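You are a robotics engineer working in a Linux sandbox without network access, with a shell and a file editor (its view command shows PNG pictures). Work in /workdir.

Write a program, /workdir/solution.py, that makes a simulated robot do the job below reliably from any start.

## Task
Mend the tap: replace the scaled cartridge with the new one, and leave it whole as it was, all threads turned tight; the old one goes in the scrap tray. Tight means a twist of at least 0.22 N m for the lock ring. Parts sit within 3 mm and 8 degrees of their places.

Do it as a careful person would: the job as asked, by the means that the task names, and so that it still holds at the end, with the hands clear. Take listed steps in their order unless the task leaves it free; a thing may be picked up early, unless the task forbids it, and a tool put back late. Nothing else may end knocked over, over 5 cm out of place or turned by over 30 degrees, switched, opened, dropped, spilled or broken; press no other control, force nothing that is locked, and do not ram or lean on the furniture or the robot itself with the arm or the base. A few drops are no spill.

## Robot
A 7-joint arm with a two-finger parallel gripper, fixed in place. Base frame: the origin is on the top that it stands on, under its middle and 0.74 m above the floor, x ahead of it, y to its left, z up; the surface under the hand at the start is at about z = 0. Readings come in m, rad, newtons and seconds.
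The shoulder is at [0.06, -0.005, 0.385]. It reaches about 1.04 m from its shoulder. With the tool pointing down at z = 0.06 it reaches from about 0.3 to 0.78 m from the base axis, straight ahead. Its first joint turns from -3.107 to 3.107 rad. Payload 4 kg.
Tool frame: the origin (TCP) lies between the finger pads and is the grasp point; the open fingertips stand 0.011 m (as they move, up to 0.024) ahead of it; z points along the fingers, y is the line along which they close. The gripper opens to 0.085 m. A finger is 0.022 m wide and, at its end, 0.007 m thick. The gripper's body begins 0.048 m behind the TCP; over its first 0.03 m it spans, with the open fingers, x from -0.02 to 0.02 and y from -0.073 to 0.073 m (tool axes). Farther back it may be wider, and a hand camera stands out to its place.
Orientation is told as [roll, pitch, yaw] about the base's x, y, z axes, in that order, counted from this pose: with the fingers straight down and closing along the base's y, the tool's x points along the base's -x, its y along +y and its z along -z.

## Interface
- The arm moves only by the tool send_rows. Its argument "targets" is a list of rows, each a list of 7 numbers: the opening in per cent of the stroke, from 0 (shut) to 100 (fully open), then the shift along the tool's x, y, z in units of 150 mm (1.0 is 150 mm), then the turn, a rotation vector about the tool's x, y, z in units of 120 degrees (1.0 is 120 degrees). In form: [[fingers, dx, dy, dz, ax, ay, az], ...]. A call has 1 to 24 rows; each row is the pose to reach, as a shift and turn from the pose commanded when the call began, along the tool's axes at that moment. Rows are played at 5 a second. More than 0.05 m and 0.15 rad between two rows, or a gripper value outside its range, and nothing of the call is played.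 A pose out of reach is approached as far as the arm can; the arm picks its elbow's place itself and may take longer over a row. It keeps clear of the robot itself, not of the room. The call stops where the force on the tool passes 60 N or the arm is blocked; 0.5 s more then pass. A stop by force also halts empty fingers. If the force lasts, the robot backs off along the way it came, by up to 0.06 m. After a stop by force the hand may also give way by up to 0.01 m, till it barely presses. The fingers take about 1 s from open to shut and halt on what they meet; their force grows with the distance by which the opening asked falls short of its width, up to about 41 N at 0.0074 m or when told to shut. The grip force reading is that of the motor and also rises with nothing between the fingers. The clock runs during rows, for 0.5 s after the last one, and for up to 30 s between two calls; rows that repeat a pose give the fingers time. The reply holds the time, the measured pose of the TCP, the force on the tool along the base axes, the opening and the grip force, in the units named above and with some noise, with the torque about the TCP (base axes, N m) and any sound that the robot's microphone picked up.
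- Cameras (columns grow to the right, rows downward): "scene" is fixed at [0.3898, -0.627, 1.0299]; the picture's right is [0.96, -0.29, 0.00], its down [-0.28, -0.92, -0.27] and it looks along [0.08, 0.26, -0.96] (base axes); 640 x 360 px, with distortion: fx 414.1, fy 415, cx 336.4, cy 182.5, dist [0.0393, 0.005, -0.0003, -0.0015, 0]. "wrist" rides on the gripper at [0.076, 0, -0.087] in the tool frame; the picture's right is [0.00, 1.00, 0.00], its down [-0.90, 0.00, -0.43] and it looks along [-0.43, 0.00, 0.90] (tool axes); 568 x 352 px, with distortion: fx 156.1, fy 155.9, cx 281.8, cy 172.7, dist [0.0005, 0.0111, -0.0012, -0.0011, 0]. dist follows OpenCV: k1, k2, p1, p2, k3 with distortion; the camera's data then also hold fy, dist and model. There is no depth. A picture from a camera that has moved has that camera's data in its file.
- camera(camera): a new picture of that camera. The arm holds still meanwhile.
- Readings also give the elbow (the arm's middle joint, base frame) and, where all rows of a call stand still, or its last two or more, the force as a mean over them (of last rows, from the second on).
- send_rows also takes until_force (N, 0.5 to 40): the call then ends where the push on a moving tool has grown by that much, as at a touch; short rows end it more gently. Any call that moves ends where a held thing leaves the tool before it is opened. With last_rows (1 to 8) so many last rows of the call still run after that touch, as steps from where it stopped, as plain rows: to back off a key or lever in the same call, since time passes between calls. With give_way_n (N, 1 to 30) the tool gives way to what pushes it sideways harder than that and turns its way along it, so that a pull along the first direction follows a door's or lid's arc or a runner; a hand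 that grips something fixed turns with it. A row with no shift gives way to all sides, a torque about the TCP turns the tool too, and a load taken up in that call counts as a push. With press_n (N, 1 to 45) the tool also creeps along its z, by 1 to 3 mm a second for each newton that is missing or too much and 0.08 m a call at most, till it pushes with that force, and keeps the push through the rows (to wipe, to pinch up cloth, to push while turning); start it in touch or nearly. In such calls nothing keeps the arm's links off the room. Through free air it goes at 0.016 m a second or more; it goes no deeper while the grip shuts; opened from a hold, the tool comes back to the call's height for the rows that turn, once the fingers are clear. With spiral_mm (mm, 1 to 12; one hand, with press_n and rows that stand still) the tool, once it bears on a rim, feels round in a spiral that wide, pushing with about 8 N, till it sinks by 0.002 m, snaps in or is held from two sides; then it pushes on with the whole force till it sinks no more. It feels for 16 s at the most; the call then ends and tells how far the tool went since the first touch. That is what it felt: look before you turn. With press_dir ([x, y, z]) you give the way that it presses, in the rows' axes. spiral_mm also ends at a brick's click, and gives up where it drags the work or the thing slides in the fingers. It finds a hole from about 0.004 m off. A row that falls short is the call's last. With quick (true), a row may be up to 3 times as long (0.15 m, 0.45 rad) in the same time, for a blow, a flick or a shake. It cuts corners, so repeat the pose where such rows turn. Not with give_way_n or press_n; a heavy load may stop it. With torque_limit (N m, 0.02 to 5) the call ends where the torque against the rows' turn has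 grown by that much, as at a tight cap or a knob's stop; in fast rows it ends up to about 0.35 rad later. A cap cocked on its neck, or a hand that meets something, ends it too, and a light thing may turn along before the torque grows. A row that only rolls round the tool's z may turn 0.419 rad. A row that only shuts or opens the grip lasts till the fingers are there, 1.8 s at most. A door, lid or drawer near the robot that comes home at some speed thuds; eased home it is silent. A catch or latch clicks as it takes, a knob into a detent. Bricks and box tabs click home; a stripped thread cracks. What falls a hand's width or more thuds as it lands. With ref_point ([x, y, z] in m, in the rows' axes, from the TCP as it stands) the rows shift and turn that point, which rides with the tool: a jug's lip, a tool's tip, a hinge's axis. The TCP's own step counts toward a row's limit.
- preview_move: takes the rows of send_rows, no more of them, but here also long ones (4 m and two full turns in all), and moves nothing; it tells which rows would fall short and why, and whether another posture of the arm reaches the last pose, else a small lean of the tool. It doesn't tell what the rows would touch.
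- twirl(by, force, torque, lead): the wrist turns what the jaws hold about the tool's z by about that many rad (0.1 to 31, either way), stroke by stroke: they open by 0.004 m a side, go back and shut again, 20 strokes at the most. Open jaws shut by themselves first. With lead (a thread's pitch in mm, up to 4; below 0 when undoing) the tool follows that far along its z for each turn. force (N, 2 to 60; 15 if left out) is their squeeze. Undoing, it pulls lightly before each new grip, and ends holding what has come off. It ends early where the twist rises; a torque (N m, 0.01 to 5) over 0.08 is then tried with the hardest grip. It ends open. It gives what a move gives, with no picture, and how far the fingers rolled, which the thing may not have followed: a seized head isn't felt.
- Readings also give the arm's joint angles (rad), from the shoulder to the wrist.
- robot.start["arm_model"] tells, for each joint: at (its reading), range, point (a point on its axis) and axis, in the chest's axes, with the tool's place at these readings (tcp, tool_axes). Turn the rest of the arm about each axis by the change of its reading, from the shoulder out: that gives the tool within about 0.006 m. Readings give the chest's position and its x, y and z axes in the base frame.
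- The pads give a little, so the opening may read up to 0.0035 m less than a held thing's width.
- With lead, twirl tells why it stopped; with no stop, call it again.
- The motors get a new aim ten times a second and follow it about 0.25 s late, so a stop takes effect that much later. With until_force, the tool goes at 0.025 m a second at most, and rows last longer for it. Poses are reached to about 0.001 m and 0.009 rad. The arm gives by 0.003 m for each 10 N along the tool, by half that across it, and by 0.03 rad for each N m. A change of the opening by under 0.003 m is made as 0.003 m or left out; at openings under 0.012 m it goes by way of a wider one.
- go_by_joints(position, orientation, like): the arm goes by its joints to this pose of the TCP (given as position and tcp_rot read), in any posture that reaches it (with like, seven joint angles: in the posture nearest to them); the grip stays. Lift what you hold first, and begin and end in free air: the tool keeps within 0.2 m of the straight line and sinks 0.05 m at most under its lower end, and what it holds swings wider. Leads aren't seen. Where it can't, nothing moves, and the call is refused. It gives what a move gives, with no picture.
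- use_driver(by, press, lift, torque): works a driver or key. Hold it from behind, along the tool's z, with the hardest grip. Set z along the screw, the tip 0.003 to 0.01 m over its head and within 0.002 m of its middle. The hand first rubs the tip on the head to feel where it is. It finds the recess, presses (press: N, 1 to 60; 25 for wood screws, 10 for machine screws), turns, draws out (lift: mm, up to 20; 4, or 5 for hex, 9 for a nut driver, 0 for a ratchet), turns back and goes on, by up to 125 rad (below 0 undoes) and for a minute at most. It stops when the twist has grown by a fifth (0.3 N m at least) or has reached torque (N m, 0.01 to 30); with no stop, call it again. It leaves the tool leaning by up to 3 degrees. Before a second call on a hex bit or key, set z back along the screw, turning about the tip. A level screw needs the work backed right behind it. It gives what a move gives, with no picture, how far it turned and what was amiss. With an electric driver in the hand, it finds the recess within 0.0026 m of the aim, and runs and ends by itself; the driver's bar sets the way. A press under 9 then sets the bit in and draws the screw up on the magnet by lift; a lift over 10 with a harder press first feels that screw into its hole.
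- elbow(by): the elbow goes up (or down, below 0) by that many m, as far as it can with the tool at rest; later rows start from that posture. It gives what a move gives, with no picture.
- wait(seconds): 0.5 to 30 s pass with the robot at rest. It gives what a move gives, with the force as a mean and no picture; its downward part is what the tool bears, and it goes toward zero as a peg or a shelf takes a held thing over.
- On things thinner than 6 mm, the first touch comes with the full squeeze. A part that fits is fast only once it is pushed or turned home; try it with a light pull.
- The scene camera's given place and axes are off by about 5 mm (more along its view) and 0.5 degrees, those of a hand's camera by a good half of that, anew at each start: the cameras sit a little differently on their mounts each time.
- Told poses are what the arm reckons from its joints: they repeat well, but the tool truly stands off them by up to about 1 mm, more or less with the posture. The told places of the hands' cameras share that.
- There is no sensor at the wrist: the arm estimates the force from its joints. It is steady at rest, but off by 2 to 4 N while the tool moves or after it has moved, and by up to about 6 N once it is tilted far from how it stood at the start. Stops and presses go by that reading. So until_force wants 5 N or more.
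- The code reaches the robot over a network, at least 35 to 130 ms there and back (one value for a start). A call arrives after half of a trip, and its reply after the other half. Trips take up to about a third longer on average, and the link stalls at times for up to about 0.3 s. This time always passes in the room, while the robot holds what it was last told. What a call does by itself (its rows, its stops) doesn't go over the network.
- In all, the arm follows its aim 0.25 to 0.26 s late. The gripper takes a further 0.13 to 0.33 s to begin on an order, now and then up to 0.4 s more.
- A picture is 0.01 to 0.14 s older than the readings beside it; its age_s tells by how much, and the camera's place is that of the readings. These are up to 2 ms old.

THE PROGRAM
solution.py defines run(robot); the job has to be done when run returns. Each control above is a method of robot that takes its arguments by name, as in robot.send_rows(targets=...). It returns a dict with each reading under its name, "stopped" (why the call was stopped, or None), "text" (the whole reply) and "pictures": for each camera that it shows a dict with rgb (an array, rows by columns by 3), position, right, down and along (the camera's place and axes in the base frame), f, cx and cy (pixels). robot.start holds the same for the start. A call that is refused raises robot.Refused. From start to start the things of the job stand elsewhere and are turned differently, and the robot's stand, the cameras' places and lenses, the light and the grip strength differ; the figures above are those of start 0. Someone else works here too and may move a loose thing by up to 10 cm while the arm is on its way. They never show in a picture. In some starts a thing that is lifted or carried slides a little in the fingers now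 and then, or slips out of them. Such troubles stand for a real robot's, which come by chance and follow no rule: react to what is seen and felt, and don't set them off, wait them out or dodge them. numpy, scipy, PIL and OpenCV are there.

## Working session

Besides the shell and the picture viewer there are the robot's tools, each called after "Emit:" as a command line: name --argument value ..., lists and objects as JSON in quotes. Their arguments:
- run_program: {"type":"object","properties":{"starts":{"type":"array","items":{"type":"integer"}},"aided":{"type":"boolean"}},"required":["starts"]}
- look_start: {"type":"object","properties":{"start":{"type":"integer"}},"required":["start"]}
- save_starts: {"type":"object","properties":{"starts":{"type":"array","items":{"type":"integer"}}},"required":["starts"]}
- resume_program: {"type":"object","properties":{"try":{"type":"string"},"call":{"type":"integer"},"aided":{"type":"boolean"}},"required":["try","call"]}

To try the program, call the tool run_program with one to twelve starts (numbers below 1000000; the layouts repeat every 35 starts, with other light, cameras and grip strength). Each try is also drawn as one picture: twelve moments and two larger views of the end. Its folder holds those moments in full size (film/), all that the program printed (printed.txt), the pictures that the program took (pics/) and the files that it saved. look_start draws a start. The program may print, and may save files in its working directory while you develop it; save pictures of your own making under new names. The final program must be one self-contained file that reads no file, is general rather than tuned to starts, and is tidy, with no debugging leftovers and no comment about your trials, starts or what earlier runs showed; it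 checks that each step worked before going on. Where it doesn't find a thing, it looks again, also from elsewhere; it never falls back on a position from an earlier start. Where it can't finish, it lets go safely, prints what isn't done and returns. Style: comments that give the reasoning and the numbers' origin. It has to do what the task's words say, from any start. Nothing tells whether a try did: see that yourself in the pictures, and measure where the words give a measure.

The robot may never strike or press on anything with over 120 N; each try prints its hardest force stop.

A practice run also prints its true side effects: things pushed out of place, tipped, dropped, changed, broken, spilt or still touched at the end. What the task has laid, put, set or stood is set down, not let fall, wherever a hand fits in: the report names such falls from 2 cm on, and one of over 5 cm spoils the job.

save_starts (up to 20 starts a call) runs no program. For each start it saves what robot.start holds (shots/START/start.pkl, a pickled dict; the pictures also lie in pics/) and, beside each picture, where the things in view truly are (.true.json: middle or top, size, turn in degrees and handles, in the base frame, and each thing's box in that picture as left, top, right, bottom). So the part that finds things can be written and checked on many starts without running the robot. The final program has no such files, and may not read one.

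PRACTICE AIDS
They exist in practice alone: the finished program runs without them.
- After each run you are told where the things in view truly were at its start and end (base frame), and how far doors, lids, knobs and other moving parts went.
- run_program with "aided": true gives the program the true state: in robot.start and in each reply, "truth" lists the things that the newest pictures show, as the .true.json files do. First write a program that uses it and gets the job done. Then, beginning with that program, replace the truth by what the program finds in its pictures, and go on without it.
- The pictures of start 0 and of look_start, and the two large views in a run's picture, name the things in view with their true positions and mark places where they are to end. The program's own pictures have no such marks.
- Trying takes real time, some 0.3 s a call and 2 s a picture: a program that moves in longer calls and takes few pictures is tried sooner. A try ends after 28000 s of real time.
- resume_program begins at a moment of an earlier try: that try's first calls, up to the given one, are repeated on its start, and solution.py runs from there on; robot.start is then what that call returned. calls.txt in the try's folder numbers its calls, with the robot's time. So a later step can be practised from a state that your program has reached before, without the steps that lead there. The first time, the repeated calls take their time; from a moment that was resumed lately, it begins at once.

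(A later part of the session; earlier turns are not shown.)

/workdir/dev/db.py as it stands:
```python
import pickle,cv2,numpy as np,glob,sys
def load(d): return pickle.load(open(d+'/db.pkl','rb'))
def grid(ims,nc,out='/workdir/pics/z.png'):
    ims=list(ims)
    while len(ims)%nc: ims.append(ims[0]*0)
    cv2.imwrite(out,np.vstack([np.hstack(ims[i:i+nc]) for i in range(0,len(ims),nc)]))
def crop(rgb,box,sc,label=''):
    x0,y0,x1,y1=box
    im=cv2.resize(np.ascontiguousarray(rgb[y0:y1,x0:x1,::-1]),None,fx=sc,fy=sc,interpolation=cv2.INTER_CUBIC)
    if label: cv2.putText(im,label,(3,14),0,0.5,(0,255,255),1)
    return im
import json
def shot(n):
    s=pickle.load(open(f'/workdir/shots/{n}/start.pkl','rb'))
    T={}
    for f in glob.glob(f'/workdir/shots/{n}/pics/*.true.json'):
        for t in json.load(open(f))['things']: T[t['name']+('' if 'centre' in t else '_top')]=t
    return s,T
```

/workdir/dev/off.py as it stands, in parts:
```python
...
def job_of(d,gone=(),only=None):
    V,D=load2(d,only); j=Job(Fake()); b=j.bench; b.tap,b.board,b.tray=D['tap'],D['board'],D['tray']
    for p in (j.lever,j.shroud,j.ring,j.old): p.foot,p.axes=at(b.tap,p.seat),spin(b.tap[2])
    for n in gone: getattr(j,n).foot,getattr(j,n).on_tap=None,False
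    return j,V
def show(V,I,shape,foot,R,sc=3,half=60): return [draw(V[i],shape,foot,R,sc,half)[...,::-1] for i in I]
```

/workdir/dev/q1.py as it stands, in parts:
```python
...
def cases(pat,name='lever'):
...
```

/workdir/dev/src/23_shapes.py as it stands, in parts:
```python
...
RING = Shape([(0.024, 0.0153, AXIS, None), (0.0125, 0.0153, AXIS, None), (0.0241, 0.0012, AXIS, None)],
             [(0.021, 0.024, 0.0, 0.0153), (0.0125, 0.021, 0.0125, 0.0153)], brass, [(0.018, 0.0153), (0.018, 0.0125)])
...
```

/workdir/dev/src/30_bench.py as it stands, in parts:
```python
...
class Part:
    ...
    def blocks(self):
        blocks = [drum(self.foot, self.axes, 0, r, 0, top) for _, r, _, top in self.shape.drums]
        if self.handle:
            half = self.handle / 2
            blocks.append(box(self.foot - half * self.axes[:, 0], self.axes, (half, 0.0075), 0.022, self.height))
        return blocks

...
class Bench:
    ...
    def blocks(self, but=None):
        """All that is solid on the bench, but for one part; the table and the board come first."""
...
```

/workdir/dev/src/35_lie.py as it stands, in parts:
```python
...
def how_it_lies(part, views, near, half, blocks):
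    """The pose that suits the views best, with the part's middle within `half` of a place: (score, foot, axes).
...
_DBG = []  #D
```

```bash
cd /workdir && cat dev/src/20_view* dev/src/21_coarse* dev/src/24_rig* dev/debug_tail.py dev/build.py dev/sum3.py dev/off.py
```

```text
def sample(image, pixels, how=cv2.INTER_LINEAR):
    return cv2.remap(image, pixels.astype(np.float32), None, how)


class View:
    """One picture with its camera; for the hand's camera also the tool's (position, axes, opening)."""

    def __init__(self, picture):
        self.rgb = rgb = picture["rgb"].astype(np.float32)
        self.told_origin = np.array(picture["position"], float)
        # The axes are told to four places only, so they are made square again.
        self.told_axes = Rotation.from_matrix([picture["right"], picture["down"], picture["along"]]).as_matrix()
        self.origin, self.axes, self.hand = self.told_origin, self.told_axes, None
        self.focal = np.array([picture["f"], picture.get("fy", picture["f"])])
        self.middle = np.array([picture["cx"], picture["cy"]])
        self.dist = np.array(picture.get("dist", np.zeros(5)), float)
        self.tinted = cache(lambda tint: tint(rgb).astype(np.float32))

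    def project(self, points):
        """Pixels of base-frame points (any shape, last axis xyz); far outside for those not ahead."""
        q = (points - self.origin) @ self.axes.T
        ahead = q[..., 2] > 0.01
        depth = np.where(ahead, q[..., 2], 1.0)
        x, y = q[..., 0] / depth, q[..., 1] / depth
        rr = x * x + y * y
        k1, k2, p1, p2, k3 = self.dist
        gain = 1 + rr * (k1 + rr * (k2 + rr * k3))
        bent = np.stack([x * gain + 2 * p1 * x * y + p2 * (rr + 2 * x * x),
                         y * gain + p1 * (rr + 2 * y * y) + 2 * p2 * x * y], -1)
        # Well beyond the picture's corners the lens formula folds back into it.
        corner = np.sum((self.middle / self.focal) ** 2)
        return np.where((ahead & (rr < 1.5 * corner))[..., None], bent * self.focal + self.middle, -1e4)

    def rays(self, pixels):
        flat = (np.reshape(pixels, (-1, 1, 2)) - self.middle) / self.focal
        flat = cv2.undistortPoints(flat.astype(float), np.eye(3), self.dist).reshape(-1, 2)
        return np.column_stack([flat, np.ones(len(flat))]) @ self.axes

    def on_level(self, pixels, z):
        """Where the pixels' rays meet the height z."""
        rays = self.rays(pixels)
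        return self.origin + rays * ((z - self.origin[2]) / rays[:, 2:])

    def inside(self, pixels, margin=2):
        height, width = self.rgb.shape[:2]
        return np.all((pixels >= margin) & (pixels <= [width - 1 - margin, height - 1 - margin]), -1)

    def behind_hand(self, points):
        """Which points the fingers, their links or the palm hide, all taken as boxes."""
        if self.hand is None:
            return np.zeros(points.shape[:-1], bool)
        tcp, R, opening = self.hand
        eye, inner = (self.origin - tcp) @ R, opening / 2 + 0.0005
        way = (points - self.origin) @ R + 1e-9
        boxes = [((-0.04, -0.08, -0.1), (0.02, 0.08, -0.048))]
        for side in (-1, 1):
            boxes += [((-0.012, side * inner, -0.05), (0.012, side * (inner + 0.009), finger_lead(opening) + 0.001)),
                      ((-0.02, side * (inner + 0.006), -0.05), (0.02, side * 0.075, -0.006))]
        hidden = False
        for corners in np.array(boxes):
            a, b = (corners[0] - eye) / way, (corners[1] - eye) / way
            hidden = hidden | (np.minimum(a, b).max(-1) < np.minimum(np.maximum(a, b).min(-1), 1))
        return hidden

    @cached_property
    def grain(self):
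        """Each pixel's edge direction as (cos, sin) of its doubled angle, fading below 3 levels a pixel."""
        smooth = cv2.GaussianBlur(self.rgb, (0, 0), 0.7)
        gx, gy = cv2.Scharr(smooth, -1, 1, 0) / 32, cv2.Scharr(smooth, -1, 0, 1) / 32
        xx, yy, xy = (gx * gx).mean(-1), (gy * gy).mean(-1), (gx * gy).mean(-1)
        return np.stack([xx - yy, 2 * xy], -1) / (xx + yy + 3.0 ** 2)[..., None]

    def softened(self, point, spread):
        """A copy whose grain is blurred by `spread`, as seen at this point, for searches on a coarse grid."""
        soft = copy(self)
        soft.grain = cv2.GaussianBlur(self.grain, (0, 0), self.focal[0] * spread / np.linalg.norm(point - self.origin))
        return soft

    def across(self, points, onward):
        """The grain that an edge from each point towards its neighbour would have."""
        x, y = np.moveaxis(self.project(onward) - self.project(points), -1, 0)
        return np.stack([y * y - x * x, -2 * x * y], -1) / (x * x + y * y + 1e-12)[..., None]

    def sweep(self, image, points, shifts):
        """An image's values at [shift, point]. The lens is taken to bend the points as it does unshifted."""
        q = (points - self.origin) @ self.axes.T
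        bend = (self.project(points) - self.focal * q[:, :2] / q[:, 2:]).astype(np.float32)
        q, shifts = q.astype(np.float32).T, (shifts @ self.axes.T).astype(np.float32).T
        depth = shifts[2, :, None] + q[2]
        x, y = ((shifts[i, :, None] + q[i]) / depth * np.float32(self.focal[i]) + bend[:, i] for i in (0, 1))
        return cv2.remap(image, x, y, cv2.INTER_LINEAR)

    def plan(self, centre, half, z, pitch):
        """The picture laid flat at height z: colours [ix, iy], which are in view, and their places."""
        ticks = np.arange(-round(half / pitch), round(half / pitch) + 1) * pitch
        x, y = np.meshgrid(centre[0] + ticks, centre[1] + ticks, indexing="ij")
        points = np.stack([x, y, np.full_like(x, z)], -1)
        pixels = self.project(points)
        return sample(self.rgb, pixels), self.inside(pixels) & ~self.behind_hand(points), points[..., :2]


def warmth(rgb):
    """ln(red / blue): about 0.6 on the board's wood, 0.25 on the bench, 0.1 on the plinth."""
    return np.log((rgb[..., 0] + 6) / (rgb[..., 2] + 6))


def redness(rgb):
    """ln(red / green): above 0.5 in the tray, about 0.22 on the board, 0 on the bench."""
    return np.log((rgb[..., 0] + 6) / (rgb[..., 1] + 6))


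def best_box(field, seen, places, half, yaws, band, allowed=True):
    """The rectangle whose inner band stands highest above its outer band in a plan's `field`.

    Only the difference counts, so a colour cast drops out. Gives (difference, middle, yaw)."""
    pitch = places[1, 0, 0] - places[0, 0, 0]
    reach = int((np.hypot(*half) + band) / pitch) + 1
    x, y = np.mgrid[-reach:reach + 1, -reach:reach + 1] * pitch
    seen = seen.astype(np.float32)
    known = (field * seen).astype(np.float32)

    def mean(mask):
        kernel = (mask / mask.sum()).astype(np.float32)
        share = cv2.filter2D(seen, -1, kernel, borderType=cv2.BORDER_CONSTANT)
        return cv2.filter2D(known, -1, kernel, borderType=cv2.BORDER_CONSTANT) / np.maximum(share, 0.01), share

    best = (-np.inf, None, None)
    for yaw in yaws:
        c, s = heading(yaw)
        out = np.maximum(abs(c * x + s * y) - half[0], abs(c * y - s * x) - half[1])
        (inner, share_in), (outer, share_out) = mean((out < 0) & (out > -band)), mean((out > 0) & (out < band))
        score = np.where((share_in > 0.6) & (share_out > 0.4) & allowed, inner - outer, -np.inf)
        i = np.unravel_index(np.argmax(score), score.shape)
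        if score[i] > best[0]:
            best = (float(score[i]), places[i], yaw)
    return best


def on_board(places, board, margin=0.0):
    return np.all(abs((places - board[:2]) @ spin(board[2])[:2, :2]) < BOARD_HALF + margin, -1)


def rough_board(view):
    """(x, y, yaw) of the wooden board within the arm's reach, or None.

    The board stands some 0.3 above the bench in this field, other things by 0.15 at most."""
    centre, yaws = np.zeros(2), np.radians(np.arange(0, 180, 5))
    for half, pitch, within in ((1.3, 0.012, 0.85), (0.55, 0.005, 0.05)):
        rgb, seen, places = view.plan(centre, half, BOARD_Z, pitch)
        field = np.clip(redness(rgb) + 0.5 * warmth(rgb), 0, 0.7)
        near = np.linalg.norm(places - centre, axis=-1) < within
        score, centre, yaw = best_box(field, seen, places, BOARD_HALF, yaws, 0.03, near)
        if score < 0.17:
            return None
        yaws = yaw + np.radians(np.arange(-5, 5.1, 1))
    return np.r_[centre, yaw]


def rough_plinth(view, board):
    """(x, y, yaw up to half a turn) of the grey plinth, some 0.45 colder and darker than the wood."""
    rgb, seen, places = view.plan(board[:2], 0.6, 0.03, 0.005)
    field = -np.minimum(warmth(rgb), 0.75) - 0.25 * np.log(np.clip(rgb.mean(-1), 50, 150))
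    score, middle, yaw = best_box(field, seen & (redness(rgb) < 0.5), places, PLINTH_HALF,
                                  np.radians(np.arange(0, 180, 4)), 0.035, on_board(places, board, -0.05))
    return np.r_[middle, yaw] if score > 0.28 else None


def rough_tray(view, board):
    """(x, y, yaw) of the red tray, some 0.3 redder than the wood."""
    rgb, seen, places = view.plan(board[:2], 0.6, 0.022, 0.005)
    score, middle, yaw = best_box(np.clip(redness(rgb), 0.25, 0.6), seen, places, TRAY_HALF,
                                  np.radians(np.arange(0, 180, 10)), 0.03, on_board(places, board, 0.05))
    return np.r_[middle, yaw] if score > 0.17 else None


def box_outline(view, middle, yaw, levels, spacing):
    """Outline of stacked boxes from this view: on each side the level (half sizes, z) that stands out most."""
    points, outward = [], []
    for side in range(4):
        normal = at(heading(yaw + side * np.pi / 2), 0)
        along, eye = np.cross(UP, normal), (view.origin - at(middle, 0)) @ normal
        half, z = max(levels, key=lambda level: (level[0][side % 2] - eye) / (view.origin[2] - level[1]))
        length = half[1 - side % 2] - 0.01
        line = at(middle, z) + half[side % 2] * normal + np.arange(-length, length, spacing)[:, None] * along
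        points.append(np.stack([line, line + 1e-4 * along], 1))
        outward.append(np.tile(normal, (len(line), 1)))
    return np.concatenate(points), np.concatenate(outward)


class Outline:
    """The edges of the plinth or the board as found in one view, kept in the thing's own axes."""

    def __init__(self, view, pose, middle, levels, spacing, contrast, reach):
        turn = spin(pose[2])
        points, outward = box_outline(view, pose[:2] + middle * turn[:2, 0], pose[2], levels, spacing)
        pixels, normals, slope = find_edges(view, points, outward, reach, np.array(contrast))
        good = slope > 4
        self.view, self.pixels, self.normals = view, pixels[good], normals[good]
        self.points = (points[good, 0] - at(pose, 0)) @ turn

    def misses(self, pose):
        return np.sum((self.view.project(at(pose, 0) + self.points @ spin(pose[2]).T) - self.pixels) * self.normals, 1)


def plinth_outline(view, tap, reach):
    return Outline(view, tap, PLINTH_X, PLINTH_EDGES, 0.006, (0.5, 0.0, -0.5), reach)


def board_outline(view, board, reach):
    return Outline(view, board, 0.0, BOARD_EDGES, 0.02, (-1.3, 1.0, 0.3), reach)


def fit_plinth(view, tap):
    """The tap's (x, y, yaw) from its plinth in one view, or None; of some 130 edge points 75 or more agree."""
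    for reach in (6, 3, 2):
        outline, last = plinth_outline(view, tap, reach), tap
        tap = least_squares(lambda pose: np.r_[damped(outline.misses(pose), reach / 4), (pose - last) / 0.01],
                            tap, x_scale=0.001).x
    return tap if np.sum(abs(outline.misses(tap)) < 0.7) > 40 else None


class Rig:
    """Where the hand's camera really sits. Its told place is off by some 3 mm, the job needs under 1."""

    def __init__(self, view, p, R):
        self.place = (view.told_origin - p) @ R     # as told, in the tool's axes
        self.axes = view.told_axes @ R
        self.offset = np.zeros(3)                   # between told camera and told TCP, in the base's axes
        self.mount = np.zeros(6)                    # true against told: shift and turn in the camera's axes

    def apply(self, view, opening):
        origin, R = view.told_origin - self.offset, view.told_axes.T @ self.axes
        view.hand = origin - R @ self.place, R, opening
        view.origin = origin + self.mount[:3] @ view.told_axes
        view.axes = Rotation.from_rotvec(self.mount[3:]).as_matrix() @ view.told_axes
        return view

    def calibrate(self, shots, tap, board):
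        """From (view, TCP, tool axes) all round the whole tap: the mount, then (tap, board) as x, y, yaw.

        The dots close by fix the camera's shift, the plinth and the board further off its turn."""
        views = [view for view, _, _ in shots]
        design = np.concatenate([np.column_stack([R, np.eye(3)[:, :2]]) for _, _, R in shots])
        told = np.linalg.lstsq(design, np.concatenate([view.told_origin - p for view, p, _ in shots]), rcond=None)[0]
        self.place, self.offset = told[:3], at(told[3:], 0)
        self.axes = Rotation.from_matrix([view.told_axes @ R for view, _, R in shots]).mean().as_matrix()
        dots = []
        for view in views:
            score, *pair = find_dots(self.apply(view, STROKE), tap[:2], 0.02, HUB_Z)
            if score > DOTS_CLEAR:
                dots.append((view, view.project(np.array([at(dot, HUB_Z) for dot in pair]))))
        if len(dots) < 3:
            return None

        def dot_misses(pose):
            both = at(pose, HUB_Z) + np.array([[*DOTS, 0], [DOTS[0], -DOTS[1], 0]]) @ spin(pose[2]).T
            return np.concatenate([(view.project(both) - pixels).ravel() for view, pixels in dots])

        def misses(x):
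            self.mount = x[:6]
            for view in views:
                self.apply(view, STROKE)
            edges = [plinth.misses(x[6:9]) for plinth in plinths] + [rim.misses(x[9:]) for rim in rims]
            return np.r_[damped(np.concatenate(edges), reach / 4), 5 * dot_misses(x[6:9]), x[:3] / 0.006, x[3:6] / 0.01]

        x = np.r_[self.mount, tap, board]
        for reach in (6, 4, 2, 2):
            plinths = [plinth_outline(view, x[6:9], reach) for view in views]
            rims = [board_outline(view, x[9:], reach) for view in views]
            x = least_squares(misses, x, x_scale=0.001, max_nfev=8).x
            misses(x)
        say('cal', x[:3] * 1000, np.degrees(x[3:6]), self.offset * 1000, x[6:9], 'dots', len(dots), dot_misses(x[6:9]).std())  #D
        return (x[6:9], x[9:]) if np.sqrt(np.mean(dot_misses(x[6:9]) ** 2)) < 0.6 else None


# ---------------------------------------------------------------- development wrapper
import pickle, traceback, time
np.set_printoptions(precision=4, suppress=True, linewidth=200)
_plain_run, _LOG, _S = run, None, {'clock': 0, 'pics': [], 'truth': {}}


def say(*a):
    print(f"{_S['clock']:.0f} #{len(_S['pics'])}", *a, file=_LOG, flush=True)


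DROPS, _JOBS = 0, []


def _inject(spy, k):
    """practice only: let the held part go now and then, as a slip would"""
    hand = _JOBS[0].hand if _JOBS and hasattr(_JOBS[0], 'hand') else None
    if not DROPS or hand is None or hand.hold is None or set(k) != {'targets'}: return None
    if 'rng' not in _S:
        _S['rng'] = np.random.default_rng(int(spy.start['pictures']['scene']['rgb'].sum()) + SALT); _S['left'] = DROPS; _S['hold'] = None
    rng, rows = _S['rng'], np.array(k['targets'])
    if rows[0, 0] > 0: return None
    if _S['hold'] is not hand.hold:
        _S['hold'], _S['run'] = hand.hold, 0.0
        _S['due'] = (rng.uniform(0.015, 0.055) if rng.random() < EARLY else rng.uniform(0.055, 0.35)) if rng.random() < RATE.get(hand.hold.part.name[:3], 0.3) else 9
    way = _S['run'] + np.cumsum(np.linalg.norm(np.diff(np.r_[[[0, 0, 0]], rows[:, 1:4]], axis=0), axis=1)) * 0.15
    _S['run'] = way[-1]
    if way[-1] < _S['due'] or not _S['left']: return None
    i = int(np.argmax(way >= _S['due'])); _S['left'] -= 1; _S['due'] = 9
    rows = rows[np.minimum(np.arange(min(i + 5, 24)), min(i + 1, len(rows) - 1))]
    rows[max(min(i, len(rows) - 4) - 1, 0):, 0] = min(100, 100 * (hand.hold.width + 0.006) / STROKE)
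    spy.robot.send_rows(targets=rows.tolist())
    rep = spy.robot.send_rows(targets=[[0, 0, 0, 0, 0, 0, 0]] * 3)
    say('INJECT', hand.hold.part.name, round(way[i], 3), rep['position'], rep['opening'])
    rep['stopped'] = 'injected slip'
    return rep


SALT, RATE, LAST, EARLY = 0, {}, 99, 0.75


class Spy:
    def __init__(self, robot):
        self.robot, self.start, self.Refused = robot, robot.start, robot.Refused
        self.last = robot.start

    def __getattr__(self, name):
        def call(**k):
            rep = _inject(self, k) if name == 'send_rows' else None
            rep = rep or getattr(self.robot, name)(**k)
            if name == 'camera':
                P = dict(rep['pictures'][k['camera']])
                P['rgb'] = cv2.imencode('.png', P['rgb'])[1]
                P.update(opening=self.last['opening'], tcp=self.last['position'], rot=self.last['tcp_rot'], cam=k['camera'],
                         truth=rep.get('truth'))
                _S['pics'].append(P)
            else:
                self.last = rep
                q = rep['joint angles']
                if (q[5] < 0) != _S.get('flip', False): _S['flip'] = q[5] < 0; say('  wrist flip', q[5] < 0, q)
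                _S['clock'] = rep['clock']
                why = rep['stopped'] or ''
                if why and 'injected' not in why and 'as much as was asked' not in why and 'torque grew' not in why: say('  !stopped', why[:120])
                if 'out of reach' in rep['text']: say('  !short', rep['position'])
                for line in rep['text'].splitlines():
                    if line.startswith('heard'): say('  !' + line[:80])
            if rep.get('truth') and name == 'camera':
                for t in rep['truth']:
                    if t['name'] in ('tap lever', 'dome shroud', 'lock ring', 'cartridge', 'scaled cartridge'):
                        now = (t['centre'], t['yaw'], t['tilt'])
                        if _S['truth'].get(t['name']) != now: say('      truth', t['name'], *now)
                        _S['truth'][t['name']] = now
            return rep
        return call


def run(robot):
    global _LOG
    import builtins
    _LOG = open('log.txt', 'w')
    steps = Job.steps
    Job.steps = lambda self: steps(self)[:LAST]
    jobs, make = _JOBS, Job.__init__
    Job.__init__ = lambda self, r: (jobs.append(self), make(self, r))[1]
    globals()['print'] = lambda *a, **k: builtins.print(*a, **k) if 'file' in k else (builtins.print(*a), say('PRINT', *a))
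    try:
        _plain_run(Spy(robot))
    except Exception:
        print(traceback.format_exc()[-900:])
    finally:
        say('END cpu', round(time.process_time()))
        j = jobs[0]
        pickle.dump(dict(pics=_S['pics'], rig=j.hand.rig.__dict__, tap=j.bench.tap, board=j.bench.board, tray=j.bench.tray), open('db2.pkl', 'wb'))
"""python3 dev/build.py [final | extra.py]: concatenate dev/src into solution.py (debug lines end in #D)."""
import glob,sys
src=''.join(open(f).read() for f in sorted(glob.glob('/workdir/dev/src/*.py')))
if 'final' in sys.argv: src=''.join(l for l in src.splitlines(True) if not l.rstrip().endswith('#D'))
else:
    src+=open('/workdir/dev/debug_tail.py').read()
    for a in sys.argv[1:]: src+=open(a).read() if a.endswith('.py') else '\n'+a+'\n'
compile(src,'solution.py','exec'); open('/workdir/solution.py','w').write(src); print(len(src.splitlines()),'lines')
"""recovery-centred log summary"""
import sys,re,os
for d in sys.argv[1:]:
    print('==',d.split('start')[1]); on=False; last=None; tr={}; prev=''
    for l in open(d+'/log.txt'):
        w=l.split()
        if len(w)<3 or not w[1].startswith('#'):
            if not re.match('position|tcp_rot|contact|moment|opening|grasp_f|elbow|out of',l): print(l.rstrip()[:200])
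            continue
        t=' '.join(w[2:])
        if t.startswith(('INJECT','PRINT')) and 'mended' not in t: on=True
        if t.startswith('STEP'): on=False
        if t.startswith('truth'): tr[t.split('[')[0]]=t; continue
        if on or t.startswith(('wrist flip','END','!short')):
            if t.startswith(('grip','!heard: pop','!stopped stopped in row')) and 'held thing' in t+' held thing'*(t.startswith(('grip','!heard'))): continue
            if t==last: continue
            if t.startswith('truth'): tr[t.split('[')[0]]=t; continue
            if t.startswith(('likely','wrist flip','swing','leaned')) and 'V' not in os.environ: continue
            if t.startswith('away') and 'True' in t or 'slipped out' in t and prev.startswith('INJECT'): continue
            if t.startswith('stand') and 'True' in t and abs(float(w[-1]))<3: continue
            prev=t
            if t.startswith('inspect'):
                nm={'lever':'tap lever','shroud':'dome shroud','lock':'lock ring','scaled':'scaled cartridge','new':'cartridge'}[w[3]]
                T=tr.get('truth '+nm+' '); n=[float(x) for x in re.findall(r'-?\d+\.?\d*',t)]
                t=f'insp {w[3]} s{n[4]} t{n[-1]:.0f}'
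                if T:
                    m=[float(x) for x in re.findall(r'-?\d+\.?\d*',T)]
                    t+=f' | true {m[:3]} t{m[4]:.0f} e{1000*sum((a-b)**2 for a,b in zip(m[:3],n[5:8]))**.5:.0f}'
            t=t.replace('width ','w').replace('winding ','wi').replace('lean ','l').replace('roll ','r')
            last=t
            t=re.sub(r'(\d\.\d{3})\d+',r'\1',t).replace('slipped out of the fingers','slipped').replace('cartridge','cart').replace('[ ','[').replace(' ]',']')
            if t.startswith('PRINT'): t='<'+t.split(': ',1)[-1]+'>'
            if t.startswith('inspect'): t=re.sub(r'\[.*?\] 0\.0\d+ ','',t,count=1)
            print(w[0],w[1],t[:int(os.environ.get('W',130))])
"""offline Job from a debug run"""
import sys; sys.path.insert(0,'/workdir/dev')
from lib import *
for f in sorted(glob.glob('/workdir/dev/src/[45]*.py')): exec(compile(open(f).read(),f,'exec'))
class Fake:
    start=pickle.load(open('/workdir/shots/0/start.pkl','rb')); Refused=RuntimeError
def job_of(d,gone=(),only=None):
    V,D=load2(d,only); j=Job(Fake()); b=j.bench; b.tap,b.board,b.tray=D['tap'],D['board'],D['tray']
    for p in (j.lever,j.shroud,j.ring,j.old): p.foot,p.axes=at(b.tap,p.seat),spin(b.tap[2])
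    for n in gone: getattr(j,n).foot,getattr(j,n).on_tap=None,False
    return j,V
def show(V,I,shape,foot,R,sc=3,half=60): return [draw(V[i],shape,foot,R,sc,half)[...,::-1] for i in I]
```

```bash
cd /workdir && ls runs | grep 032; for s in 8 12 13; do echo == $s; grep -n "spot scaled" runs/032_start$s/log.txt | head -8; done; python3 dev/sum3.py runs/032_start8 | head -80; python3 dev/sum3.py runs/032_start7 | head -60
```

```text
032_start1
032_start12
032_start13
032_start14
032_start15
032_start18
032_start19
032_start3
032_start7
032_start8
== 8
117:882 #104 spot scaled cartridge [-0.2743 -0.312   0.009 ] 0.46 0.95
120:938 #115 spot scaled cartridge [-0.2742 -0.3118  0.009 ] 0.47 0.97
123:993 #126 spot scaled cartridge [-0.2744 -0.3119  0.009 ] 0.47 0.99
126:1045 #137 spot scaled cartridge [-0.2744 -0.3117  0.009 ] 0.48 0.96
129:1098 #148 spot scaled cartridge [-0.2742 -0.3118  0.009 ] 0.47 0.97
136:1206 #169 spot scaled cartridge [-0.2742 -0.3117  0.009 ] 0.47 0.99
139:1260 #180 spot scaled cartridge [-0.2744 -0.312   0.009 ] 0.47 0.97
142:1314 #191 spot scaled cartridge [-0.2744 -0.3118  0.009 ] 0.47 0.99
== 12
73:448 #44 spot scaled cartridge [-0.1966 -0.2307  0.009 ] 0.39 0.91
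76:513 #55 spot scaled cartridge [-0.1966 -0.2308  0.009 ] 0.38 0.88
79:579 #66 spot scaled cartridge [-0.1964 -0.231   0.009 ] 0.4 0.87
82:645 #77 spot scaled cartridge [-0.1967 -0.2308  0.009 ] 0.39 0.9
85:711 #88 spot scaled cartridge [-0.1965 -0.2308  0.009 ] 0.39 0.86
92:838 #109 spot scaled cartridge [-0.1966 -0.2312  0.009 ] 0.4 0.88
95:903 #120 spot scaled cartridge [-0.1965 -0.231   0.009 ] 0.36 0.86
98:969 #131 spot scaled cartridge [-0.1967 -0.2311  0.009 ] 0.41 0.86
== 13
64:379 #37 spot scaled cartridge [ 0.1755 -0.695   0.009 ] 0.42 0.88
67:430 #48 spot scaled cartridge [ 0.1756 -0.6955  0.009 ] 0.44 0.91
70:482 #59 spot scaled cartridge [ 0.1753 -0.6951  0.009 ] 0.4 0.84
73:533 #70 spot scaled cartridge [ 0.1753 -0.6952  0.009 ] 0.42 0.93
76:583 #81 spot scaled cartridge [ 0.1753 -0.6953  0.009 ] 0.41 0.84
83:683 #102 spot scaled cartridge [ 0.1754 -0.6952  0.009 ] 0.43 0.92
86:736 #113 spot scaled cartridge [ 0.1755 -0.695   0.009 ] 0.43 0.93
89:789 #124 spot scaled cartridge [ 0.1754 -0.6952  0.009 ] 0.41 0.91
== 8
134 #22 INJECT shroud 0.061 [0.086, -0.491, 0.228] 0.0
151 #26 insp shroud s0.58 t2 | true [0.087, -0.493, 0.16] t0 e3
330 #31 <the lock ring slipped>
345 #35 insp lock s0.83 t16 | true [0.087, -0.495, 0.167] t16 e1
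345 #35 pick_up lock ring w0.048 l-0.01 r-0.0 wi0.4 room 0.016
368 #35 park lock ring [0.284 -0.582 0.035] l0.26 wi-1.15 room 0.05
395 #39 insp lock s0.86 t1 | true [0.282, -0.585, 0.017] t0 e1
422 #39 INJECT scaled cart 0.106 [0.097, -0.558, 0.257] 0.0
471 #49 insp scaled s0.28 t98 | true [0.077, -0.481, 0.176] t62 e296
498 #53 insp scaled s0.28 t95 | true [0.077, -0.481, 0.176] t62 e292
522 #57 insp scaled s0.26 t117 | true [0.077, -0.481, 0.176] t62 e104
547 #61 insp scaled s0.31 t145 | true [0.171, -0.558, 0.027] t90 e111
568 #65 insp scaled s0.0 t0 | true [0.171, -0.558, 0.027] t90 e211
568 #65 <the scaled cart is nowhere to be seen>
623 #75 insp scaled s0.51 t90 | true [0.171, -0.558, 0.027] t90 e2
623 #75 pick_up scaled cart w0.068 l-0.4 r-0.01 wi0.67 room 0.007
651 #75 away [0. 0. 1.] False [0.15 0. 0.03 -0.]
651 #75 <the scaled cart slipped>
701 #85 insp scaled s0.52 t88 | true [0.175, -0.559, 0.028] t90 e3
701 #85 pick_up scaled cart w0.068 l0.38 r-0.03 wi-2.48 room 0.009
725 #85 park scaled cart [-0.254 -0.331 0.034] l0.0 wi-1.59 room 0.036
752 #89 insp scaled s0.46 t89 | true [-0.261, -0.325, 0.028] t90 e3
805 #99 insp scaled s0.5 t89 | true [-0.261, -0.325, 0.028] t90 e3
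805 #99 pick_up scaled cart w0.034 l-0.37 r0.0 wi0.03 room 0.056
832 #99 park scaled cart [-0.283 -0.303 0.049] l1.18 wi1.64 room 0.028
870 #103 insp scaled s0.71 t0 | true [-0.276, -0.311, 0.043] t0 e2
1143 #158 <the scaled cart does not stay where it is seen>
1195 #168 insp scaled s0.69 t0 | true [-0.276, -0.311, 0.043] t0 e2
1467 #223 <the scaled cart does not stay where it is seen>
1519 #233 insp scaled s0.68 t0 | true [-0.276, -0.311, 0.043] t0 e2
1801 #288 <the scaled cart does not stay where it is seen>
1854 #298 insp scaled s0.68 t1 | true [-0.276, -0.311, 0.043] t0 e2
2135 #353 <the scaled cart does not stay where it is seen>
2187 #363 insp scaled s0.7 t0 | true [-0.276, -0.311, 0.043] t0 e2
2457 #418 <the scaled cart does not stay where it is seen>
2457 #418 <put the scaled cart in the tray; put the new cart in; screw the lock ring tight; snap the shroud on; snap the lever on.>
2469 #418 END cpu 465
== 7
150 #22 INJECT shroud 0.28 [0.394, -0.199, 0.248] 0.0
195 #32 insp shroud s0.69 t179 | true [0.352, -0.142, 0.022] t180 e1
195 #32 pick_up shroud w0.056 l-0.42 r0.01 wi-0.73 room 0.011
220 #32 park shroud [0.366 -0.307 0.040] l1.2 wi1.57 room 0.131
220 #32 INJECT shroud 0.064 [0.353, -0.146, 0.195] 0.0
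268 #42 insp shroud s0.67 t179 | true [0.352, -0.14, 0.022] t180 e1
268 #42 pick_up shroud w0.056 l-0.41 r0.02 wi-1.29 room 0.036
296 #42 park shroud [0.366 -0.307 0.041] l1.2 wi1.57 room 0.131
344 #46 insp shroud s0.6 t175 | true [0.403, -0.264, 0.022] t180 e2
344 #46 pick_up shroud w0.056 l-0.3 r0.0 wi-1.65 room 0.100
366 #46 park shroud [0.366 -0.307 0.040] l1.2 wi1.57 room 0.131
374 #46 !heard: thud
374 #46 <the shroud slipped>
421 #56 insp shroud s0.65 t179 | true [0.381, -0.296, 0.022] t180 e1
421 #56 pick_up shroud w0.056 l-0.38 r-0.02 wi-0.18 room 0.097
446 #56 park shroud [0.366 -0.307 0.040] l1.2 wi1.57 room 0.13
490 #60 insp shroud s0.67 t179 | true [0.409, -0.267, 0.022] t180 e1
490 #60 pick_up shroud w0.056 l-0.38 r-0.0 wi0.35 room 0.042
511 #60 park shroud [0.366 -0.307 0.040] l1.2 wi1.57 room 0.131
552 #64 insp shroud s0.65 t88 | true [0.379, -0.296, 0.037] t90 e0
552 #64 pick_up shroud w0.056 l-0.36 r-0.0 wi1.53 room 0.051
575 #64 park shroud [0.353 -0.180 0.026] l1.17 wi1.33 room 0.056
582 #64 !heard: thud
582 #64 <the shroud slipped>
632 #74 insp shroud s0.7 t1 | true [0.359, -0.177, 0.022] t0 e1
1260 #107 END cpu 84
```

```bash
cd /workdir && python3 dev/sum3.py runs/032_start18 | head -48; cat dev/lib.py
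```

```text
== 18
317 #25 INJECT lock ring 0.175 [0.389, -0.347, 0.249] 0.0
364 #35 insp lock s0.81 t3 | true [0.351, -0.333, 0.065] t0 e1
364 #35 pick_up lock ring w0.048 l-0.08 r0.02 wi-0.48 room 0.010
387 #35 park lock ring [0.543 -0.412 0.035] l-0.13 wi-0.08 room 0.052
387 #35 INJECT lock ring 0.102 [0.476, -0.390, 0.143] 0.0
437 #45 insp lock s0.82 t167 | true [0.383, -0.36, 0.022] t165 e1
437 #45 pick_up lock ring w0.048 l0.03 r0.0 wi-0.35 room 0.010
459 #45 park lock ring [0.583 -0.386 0.035] l0.26 wi-0.93 room 0.048
485 #49 insp lock s0.78 t179 | true [0.584, -0.39, 0.017] t180 e2
485 #49 pick_up lock ring w0.048 l-0.39 r-0.02 wi-1.42 room 0.041
512 #49 park lock ring [-0.056 -0.364 0.037] l1.2 wi1.88 room 0.01
566 #53 insp lock s0.68 t91 | true [-0.037, -0.36, 0.033] t90 e2
566 #53 pick_up lock ring w0.048 l-0.41 r-0.0 wi-1.3 room 0.020
590 #53 park lock ring [-0.056 -0.414 0.027] l1.18 wi1.85 room 0.019
634 #57 insp lock s0.77 t175 | true [-0.044, -0.415, 0.017] t180 e2
634 #57 pick_up lock ring w0.048 l-0.31 r0.0 wi0.09 room 0.019
658 #57 park lock ring [-0.056 -0.364 0.037] l1.2 wi1.88 room 0.011
706 #61 insp lock s0.66 t91 | true [-0.04, -0.367, 0.033] t90 e2
706 #61 pick_up lock ring w0.048 l1.07 r0.0 wi1.89 room 0.028
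737 #61 park lock ring [0.323 -0.413 0.034] l-0.52 wi-0.56 room 0.016
781 #65 insp lock s0.71 t178 | true [0.322, -0.406, 0.017] t180 e2
781 #65 pick_up lock ring w0.048 l-0.04 r0.0 wi0.01 room 0.018
806 #65 park lock ring [0.543 -0.412 0.036] l0.0 wi-0.08 room 0.049
829 #69 insp lock s0.78 t177 | true [0.543, -0.413, 0.017] t180 e1
829 #69 <the lock ring will not stand>
880 #79 insp lock s0.77 t178 | true [0.543, -0.413, 0.017] t180 e2
880 #79 pick_up lock ring w0.048 l-0.38 r0.02 wi-1.7 room 0.018
905 #79 park lock ring [-0.056 -0.364 0.036] l1.2 wi1.88 room 0.011
958 #83 insp lock s0.69 t90 | true [-0.038, -0.365, 0.033] t90 e1
958 #83 pick_up lock ring w0.048 l-0.0 r0.38 wi-1.28 room 0.019
978 #83 park lock ring [0.343 -0.412 0.031] l1.2 wi1.76 room 0.008
1026 #87 insp lock s0.72 t170 | true [0.35, -0.407, 0.017] t180 e1
1026 #87 pick_up lock ring w0.048 l-0.23 r-0.07 wi0.73 room 0.011
1050 #87 park lock ring [-0.056 -0.364 0.037] l1.2 wi1.88 room 0.011
1099 #91 insp lock s0.68 t91 | true [-0.041, -0.361, 0.033] t90 e2
1099 #91 pick_up lock ring w0.048 l0.42 r-0.0 wi1.78 room 0.019
1129 #91 park lock ring [0.563 -0.411 0.039] l-0.52 wi1.48 room 0.035
1158 #95 insp lock s0.8 t179 | true [0.563, -0.414, 0.017] t180 e1
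1158 #95 pick_up lock ring w0.048 l-0.38 r-0.0 wi1.74 room 0.041
1180 #95 park lock ring [-0.056 -0.414 0.037] l1.2 wi1.85 room 0.019
1222 #99 insp lock s0.68 t90 | true [-0.038, -0.416, 0.033] t90 e2
1222 #99 pick_up lock ring w0.048 l-0.39 r-0.0 wi-1.31 room 0.013
1245 #99 park lock ring [-0.056 -0.414 0.027] l1.18 wi1.85 room 0.019
1289 #103 insp lock s0.75 t176 | true [-0.045, -0.415, 0.017] t180 e2
1289 #103 <the lock ring will not stand>
1338 #113 insp lock s0.74 t176 | true [-0.045, -0.415, 0.017] t180 e2
1338 #113 pick_up lock ring w0.048 l-0.45 r-0.0 wi0.87 room 0.003
import glob,sys
sys.path.insert(0,'/workdir/dev')
from db import *
for f in sorted(glob.glob('/workdir/dev/src/[0-3]*.py')): exec(compile(open(f).read(),f,'exec'))
np.set_printoptions(precision=3,suppress=True,linewidth=170)
RUNS=['/workdir/runs/021_start0']+sorted(glob.glob('/workdir/runs/022_start*'),key=lambda s:int(s.split('start')[1]))
def truth(P): return {t['name']+('' if 'centre' in t else '_top'):t for t in P['truth']}
SH={'tap lever':LEVER,'dome shroud':SHROUD,'lock ring':RING,'cartridge':CARTRIDGE}
HT={'tap lever':.029,'dome shroud':.0263,'lock ring':.015,'cartridge':.068,'scaled cartridge':.068}
def tpose(P,name):
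    t=truth(P).get(name)
    if t is None: return None
    y=np.radians(t['yaw']); off={'tap lever':(0.032,0),'cartridge':(0,0.0015),'scaled cartridge':(0,0.0015)}.get(name,(0,0))
    return np.array(t['centre'])+spin(y)@[*off,-HT[name]/2],y,t['tilt']
def mk(P,rig): return rig.apply(View(P),P['opening'])
def say(*a): print(*a)
def draw(v,shape,foot,R,sc=4,half=50,label=''):
    c=v.project(foot+R[:,2]*0.02).round().astype(int); x0,y0=np.clip(c-half,0,np.array(v.rgb.shape[1::-1])-2*half)
    im=crop(v.rgb.astype(np.uint8),(x0,y0,x0+2*half,y0+2*half),sc,label)
    for pts,o,con in shape.edges(v,foot,R):
        P=foot+pts[:,0]@R.T
        for p in v.project(P[~v.behind_hand(P)]):
            q=((p-[x0,y0]+0.5)*sc-0.5); cv2.circle(im,tuple((q*16).astype(int)),14,(0,255,0),-1,cv2.LINE_AA,4)
    return im
def rigs():
    C={}
    for d,(r,tap,board) in pickle.load(open('/workdir/dev/cal.pkl','rb')).items():
        C[d]=Rig.__new__(Rig); C[d].__dict__.update(r,tap=tap,board=board)
    return C
def load2(d,only=None):
    """views (rig applied) of a debug run, indexed as the log's #n (1-based)"""
    D=pickle.load(open(d+'/db2.pkl','rb')); rig=Rig.__new__(Rig); rig.__dict__.update(D['rig']); V=[None]
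    for P in D['pics']:
        if only is not None and len(V) not in only: V.append(None); continue
        P['rgb']=cv2.imdecode(P['rgb'],1); v=View(P)
        if P['cam']=='wrist': rig.apply(v,P['opening'])
        v.P=P; V.append(v)
    return V,D
```

```bash
cd /workdir && cat > dev/q2.py <<'E'
exec(open('/workdir/dev/off.py').read())
say=lambda *a:None
j,V=job_of('/workdir/runs/032_start18',gone=('lever','shroud','ring'),only=range(50,62))
ims=[]
for I,near in (([50,51,52,53],[-0.037,-0.36,0.033]),([58,59,60,61],[-0.04,-0.367,0.033])):
    views=[V[i] for i in I]
    s,f,R=how_it_lies(j.ring,views,np.array(near),0.024,j.bench.blocks(but=j.ring))
    print(s,f,R[:,2]); print([(round(p[0],2),p[2][:,2].round(2)) for p in _DBG[1:]])
    ims+=show(V,I,RING,f,R,3,45)
grid(ims,4)
E
OMP_NUM_THREADS=1 python3 dev/q2.py; cat dev/db.py | head -40
```

```text
0.6528906169702012 [-0.028 -0.359  0.032] [-1.     0.016  0.018]
import pickle,cv2,numpy as np,glob,sys
def load(d): return pickle.load(open(d+'/db.pkl','rb'))
def grid(ims,nc,out='/workdir/pics/z.png'):
    ims=list(ims)
    while len(ims)%nc: ims.append(ims[0]*0)
    cv2.imwrite(out,np.vstack([np.hstack(ims[i:i+nc]) for i in range(0,len(ims),nc)]))
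def crop(rgb,box,sc,label=''):
    x0,y0,x1,y1=box
    im=cv2.resize(np.ascontiguousarray(rgb[y0:y1,x0:x1,::-1]),None,fx=sc,fy=sc,interpolation=cv2.INTER_CUBIC)
    if label: cv2.putText(im,label,(3,14),0,0.5,(0,255,255),1)
    return im
import json
def shot(n):
    s=pickle.load(open(f'/workdir/shots/{n}/start.pkl','rb'))
    T={}
    for f in glob.glob(f'/workdir/shots/{n}/pics/*.true.json'):
        for t in json.load(open(f))['things']: T[t['name']+('' if 'centre' in t else '_top')]=t
    return s,TTraceback (most recent call last):
  File "/workdir/dev/q2.py", line 8, in <module>
    print(s,f,R[:,2]); print([(round(p[0],2),p[2][:,2].round(2)) for p in _DBG[1:]])
                                                                          ^^^^
NameError: name '_DBG' is not defined
```

View /workdir/pics/z.png

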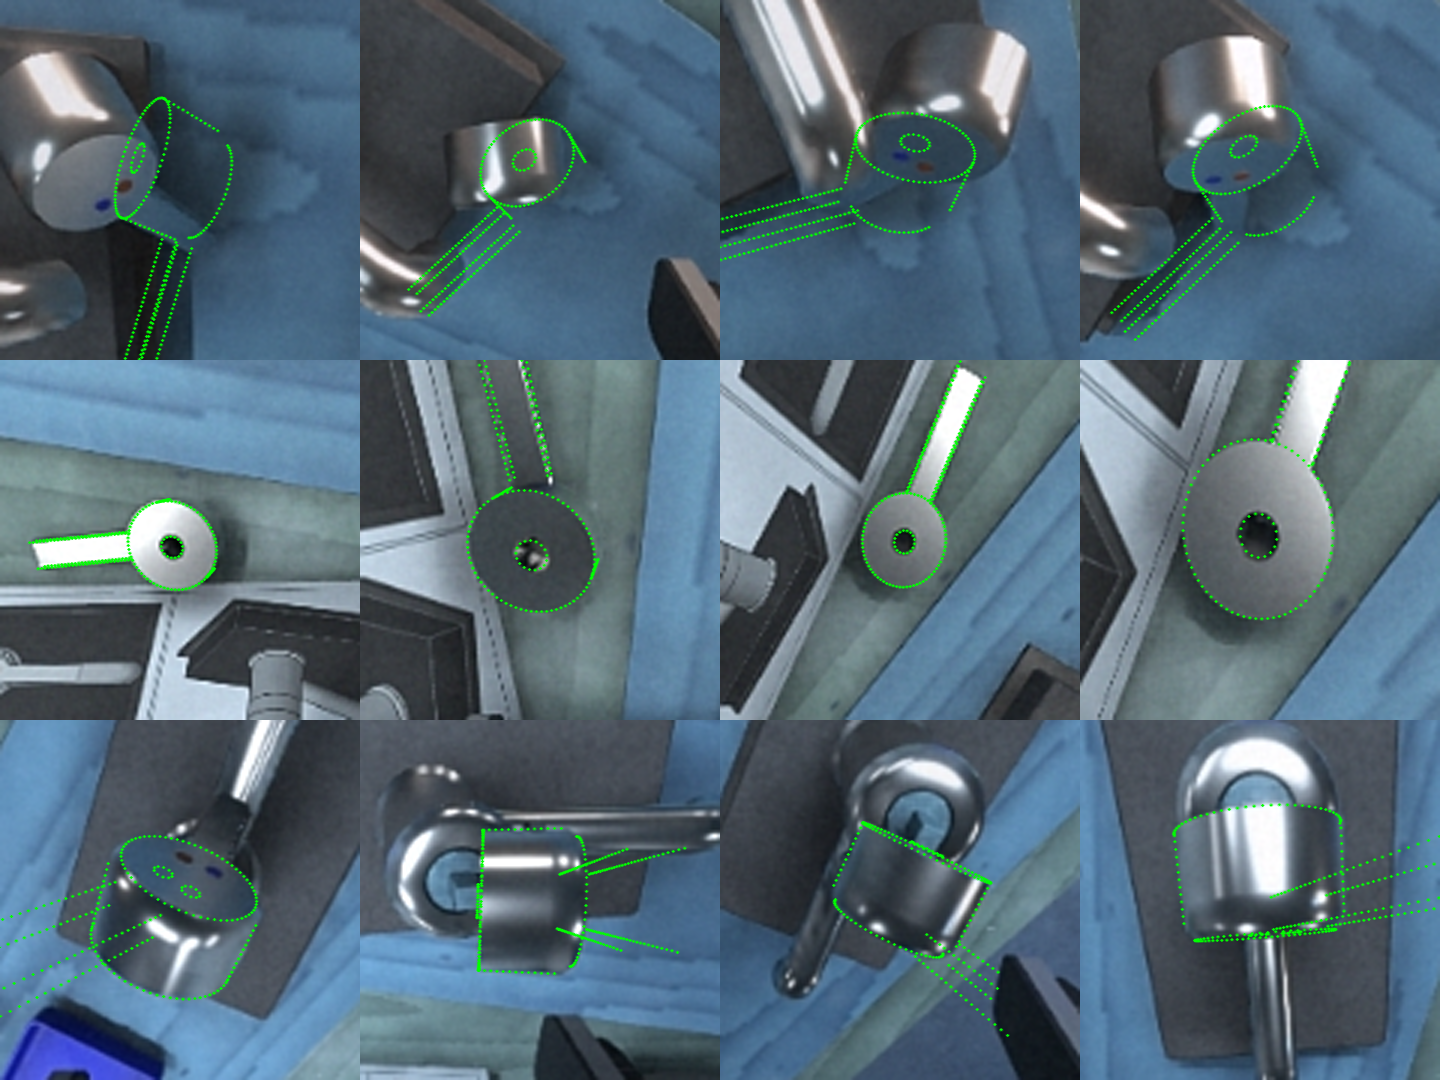

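```bash
cd /workdir && sed -i 's/^say=lambda.*/import lib; _DBG=lib._DBG/; s/ims+=show(V,I,RING,f,R,3,45)/ims+=[i[...,::-1] for i in show(V,I,RING,f,R,3,45)]/' dev/q2.py && OMP_NUM_THREADS=1 python3 dev/q2.py
```

```text
0.6528906169702012 [-0.028 -0.359  0.032] [-1.     0.016  0.018]
[(np.float64(0.65), array([-1.  ,  0.02,  0.02])), (np.float64(0.63), array([ 1.  , -0.02,  0.  ])), (np.float64(0.65), array([-1.  ,  0.02,  0.02])), (np.float64(0.44), array([-0.76,  0.2 , -0.62])), (np.float64(0.45), array([-0.8 , -0.27, -0.53])), (np.float64(0.41), array([-0.75, -0.26, -0.61])), (np.float64(0.41), array([ 0.82,  0.09, -0.56])), (np.float64(0.4), array([-0.57,  0.12, -0.81]))]
0.6656179433529059 [-0.031 -0.366  0.034] [-1.    -0.011 -0.019]
[(np.float64(0.66), array([-1.  , -0.01, -0.02])), (np.float64(0.64), array([1.  , 0.01, 0.03])), (np.float64(0.67), array([-1.  , -0.01, -0.02])), (np.float64(0.48), array([-0.8 , -0.18, -0.57])), (np.float64(0.43), array([-0.7 ,  0.17, -0.7 ])), (np.float64(0.4), array([ 0.8 ,  0.14, -0.59])), (np.float64(0.44), array([-0.67, -0.06, -0.74])), (np.float64(0.44), array([-0.76, -0.28, -0.59]))]
```

View /workdir/pics/z.png

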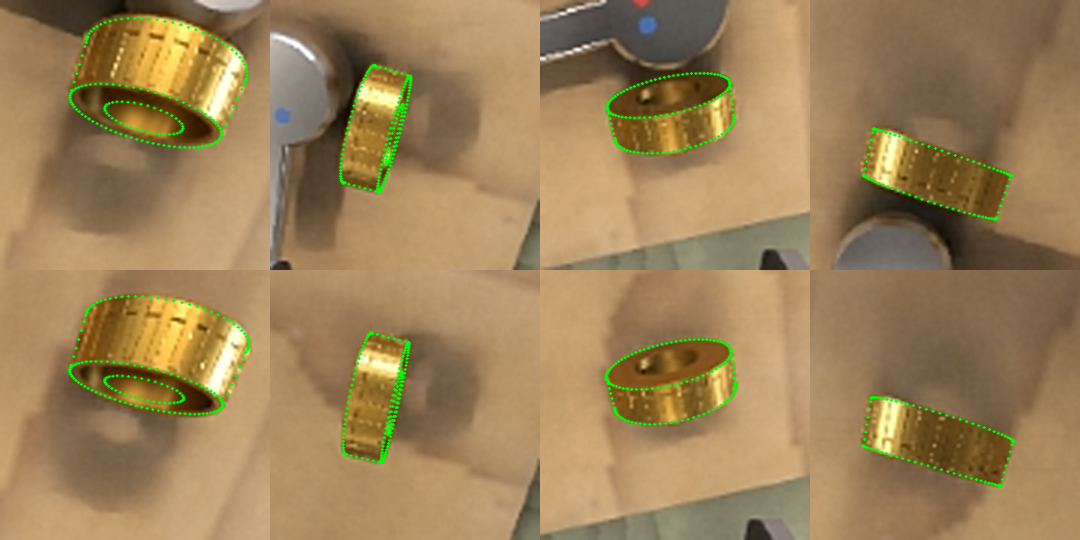

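```bash
cd /workdir && cat > dev/cases.py <<'E'
"""collect logged inspections that have a truth near the place looked at -> dev/cases.pkl (pictures included)"""
import re,glob,pickle,numpy as np
NM={'lever':'tap lever','shroud':'dome shroud','lock':'lock ring','scaled':'scaled cartridge','new':'cartridge'}
out=[]
for d in sorted(glob.glob('/workdir/runs/0[2-9][0-9]_start*')):
    if int(d.split('/')[-1][:3])<28: continue
    try: L=open(d+'/log.txt').read().splitlines(); D=pickle.load(open(d+'/db2.pkl','rb'))
    except Exception: continue
    seen=set()
    for l in L:
        w=l.split()
        if len(w)>3 and w[2]=='inspect':
            n=int(w[1][1:]); x=[float(v) for v in re.findall(r'-?\d+\.?\d*',' '.join(w[3:]))]
            P=D['pics'][n-4:n]; T=[t for p in P for t in (p['truth'] or []) if t['name']==NM[w[3]] and 'centre' in t]
            if not P[0]['truth']: continue
            T=T[-1] if T else None
            key=(w[3],tuple(np.round(x[:2],2)),T and round(T['tilt']/10))
            if key in seen: continue
            seen.add(key)
            others={t['name']:t for p in P for t in p['truth'] if 'centre' in t}
            out.append(dict(run=d.split('/')[-1],n=n,part=w[3],near=np.array(x[:3]),half=x[3],score=x[4],T=T,others=others,pics=P,rig=D['rig'],tap=D['tap'],board=D['board'],tray=D['tray']))
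pickle.dump(out,open('/workdir/dev/cases.pkl','wb'))
import collections
def here(c): return c['T'] is not None and np.abs(np.array(c['T']['centre'])-c['near']).max()<c['half']+(.03 if c['part']=='lever' else .003)
print(collections.Counter((c['part'],here(c) and round(c['T']['tilt']/45)*45) for c in out))
E
python3 dev/cases.py; ls -la dev/cases.pkl
```

```text
Counter({('lever', 0): 63, ('new', 0): 39, ('lever', 90): 23, ('scaled', 0): 17, ('lever', 180): 13, ('shroud', 0): 12, ('lock', 0): 12, ('lock', 180): 8, ('lock', 90): 5, ('new', 90): 4, ('scaled', 90): 4, ('lever', 45): 3, ('shroud', 180): 3, ('shroud', 90): 1})
-rw-r--r-- 1 agent agent 235809780 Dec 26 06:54 dev/cases.pkl
```

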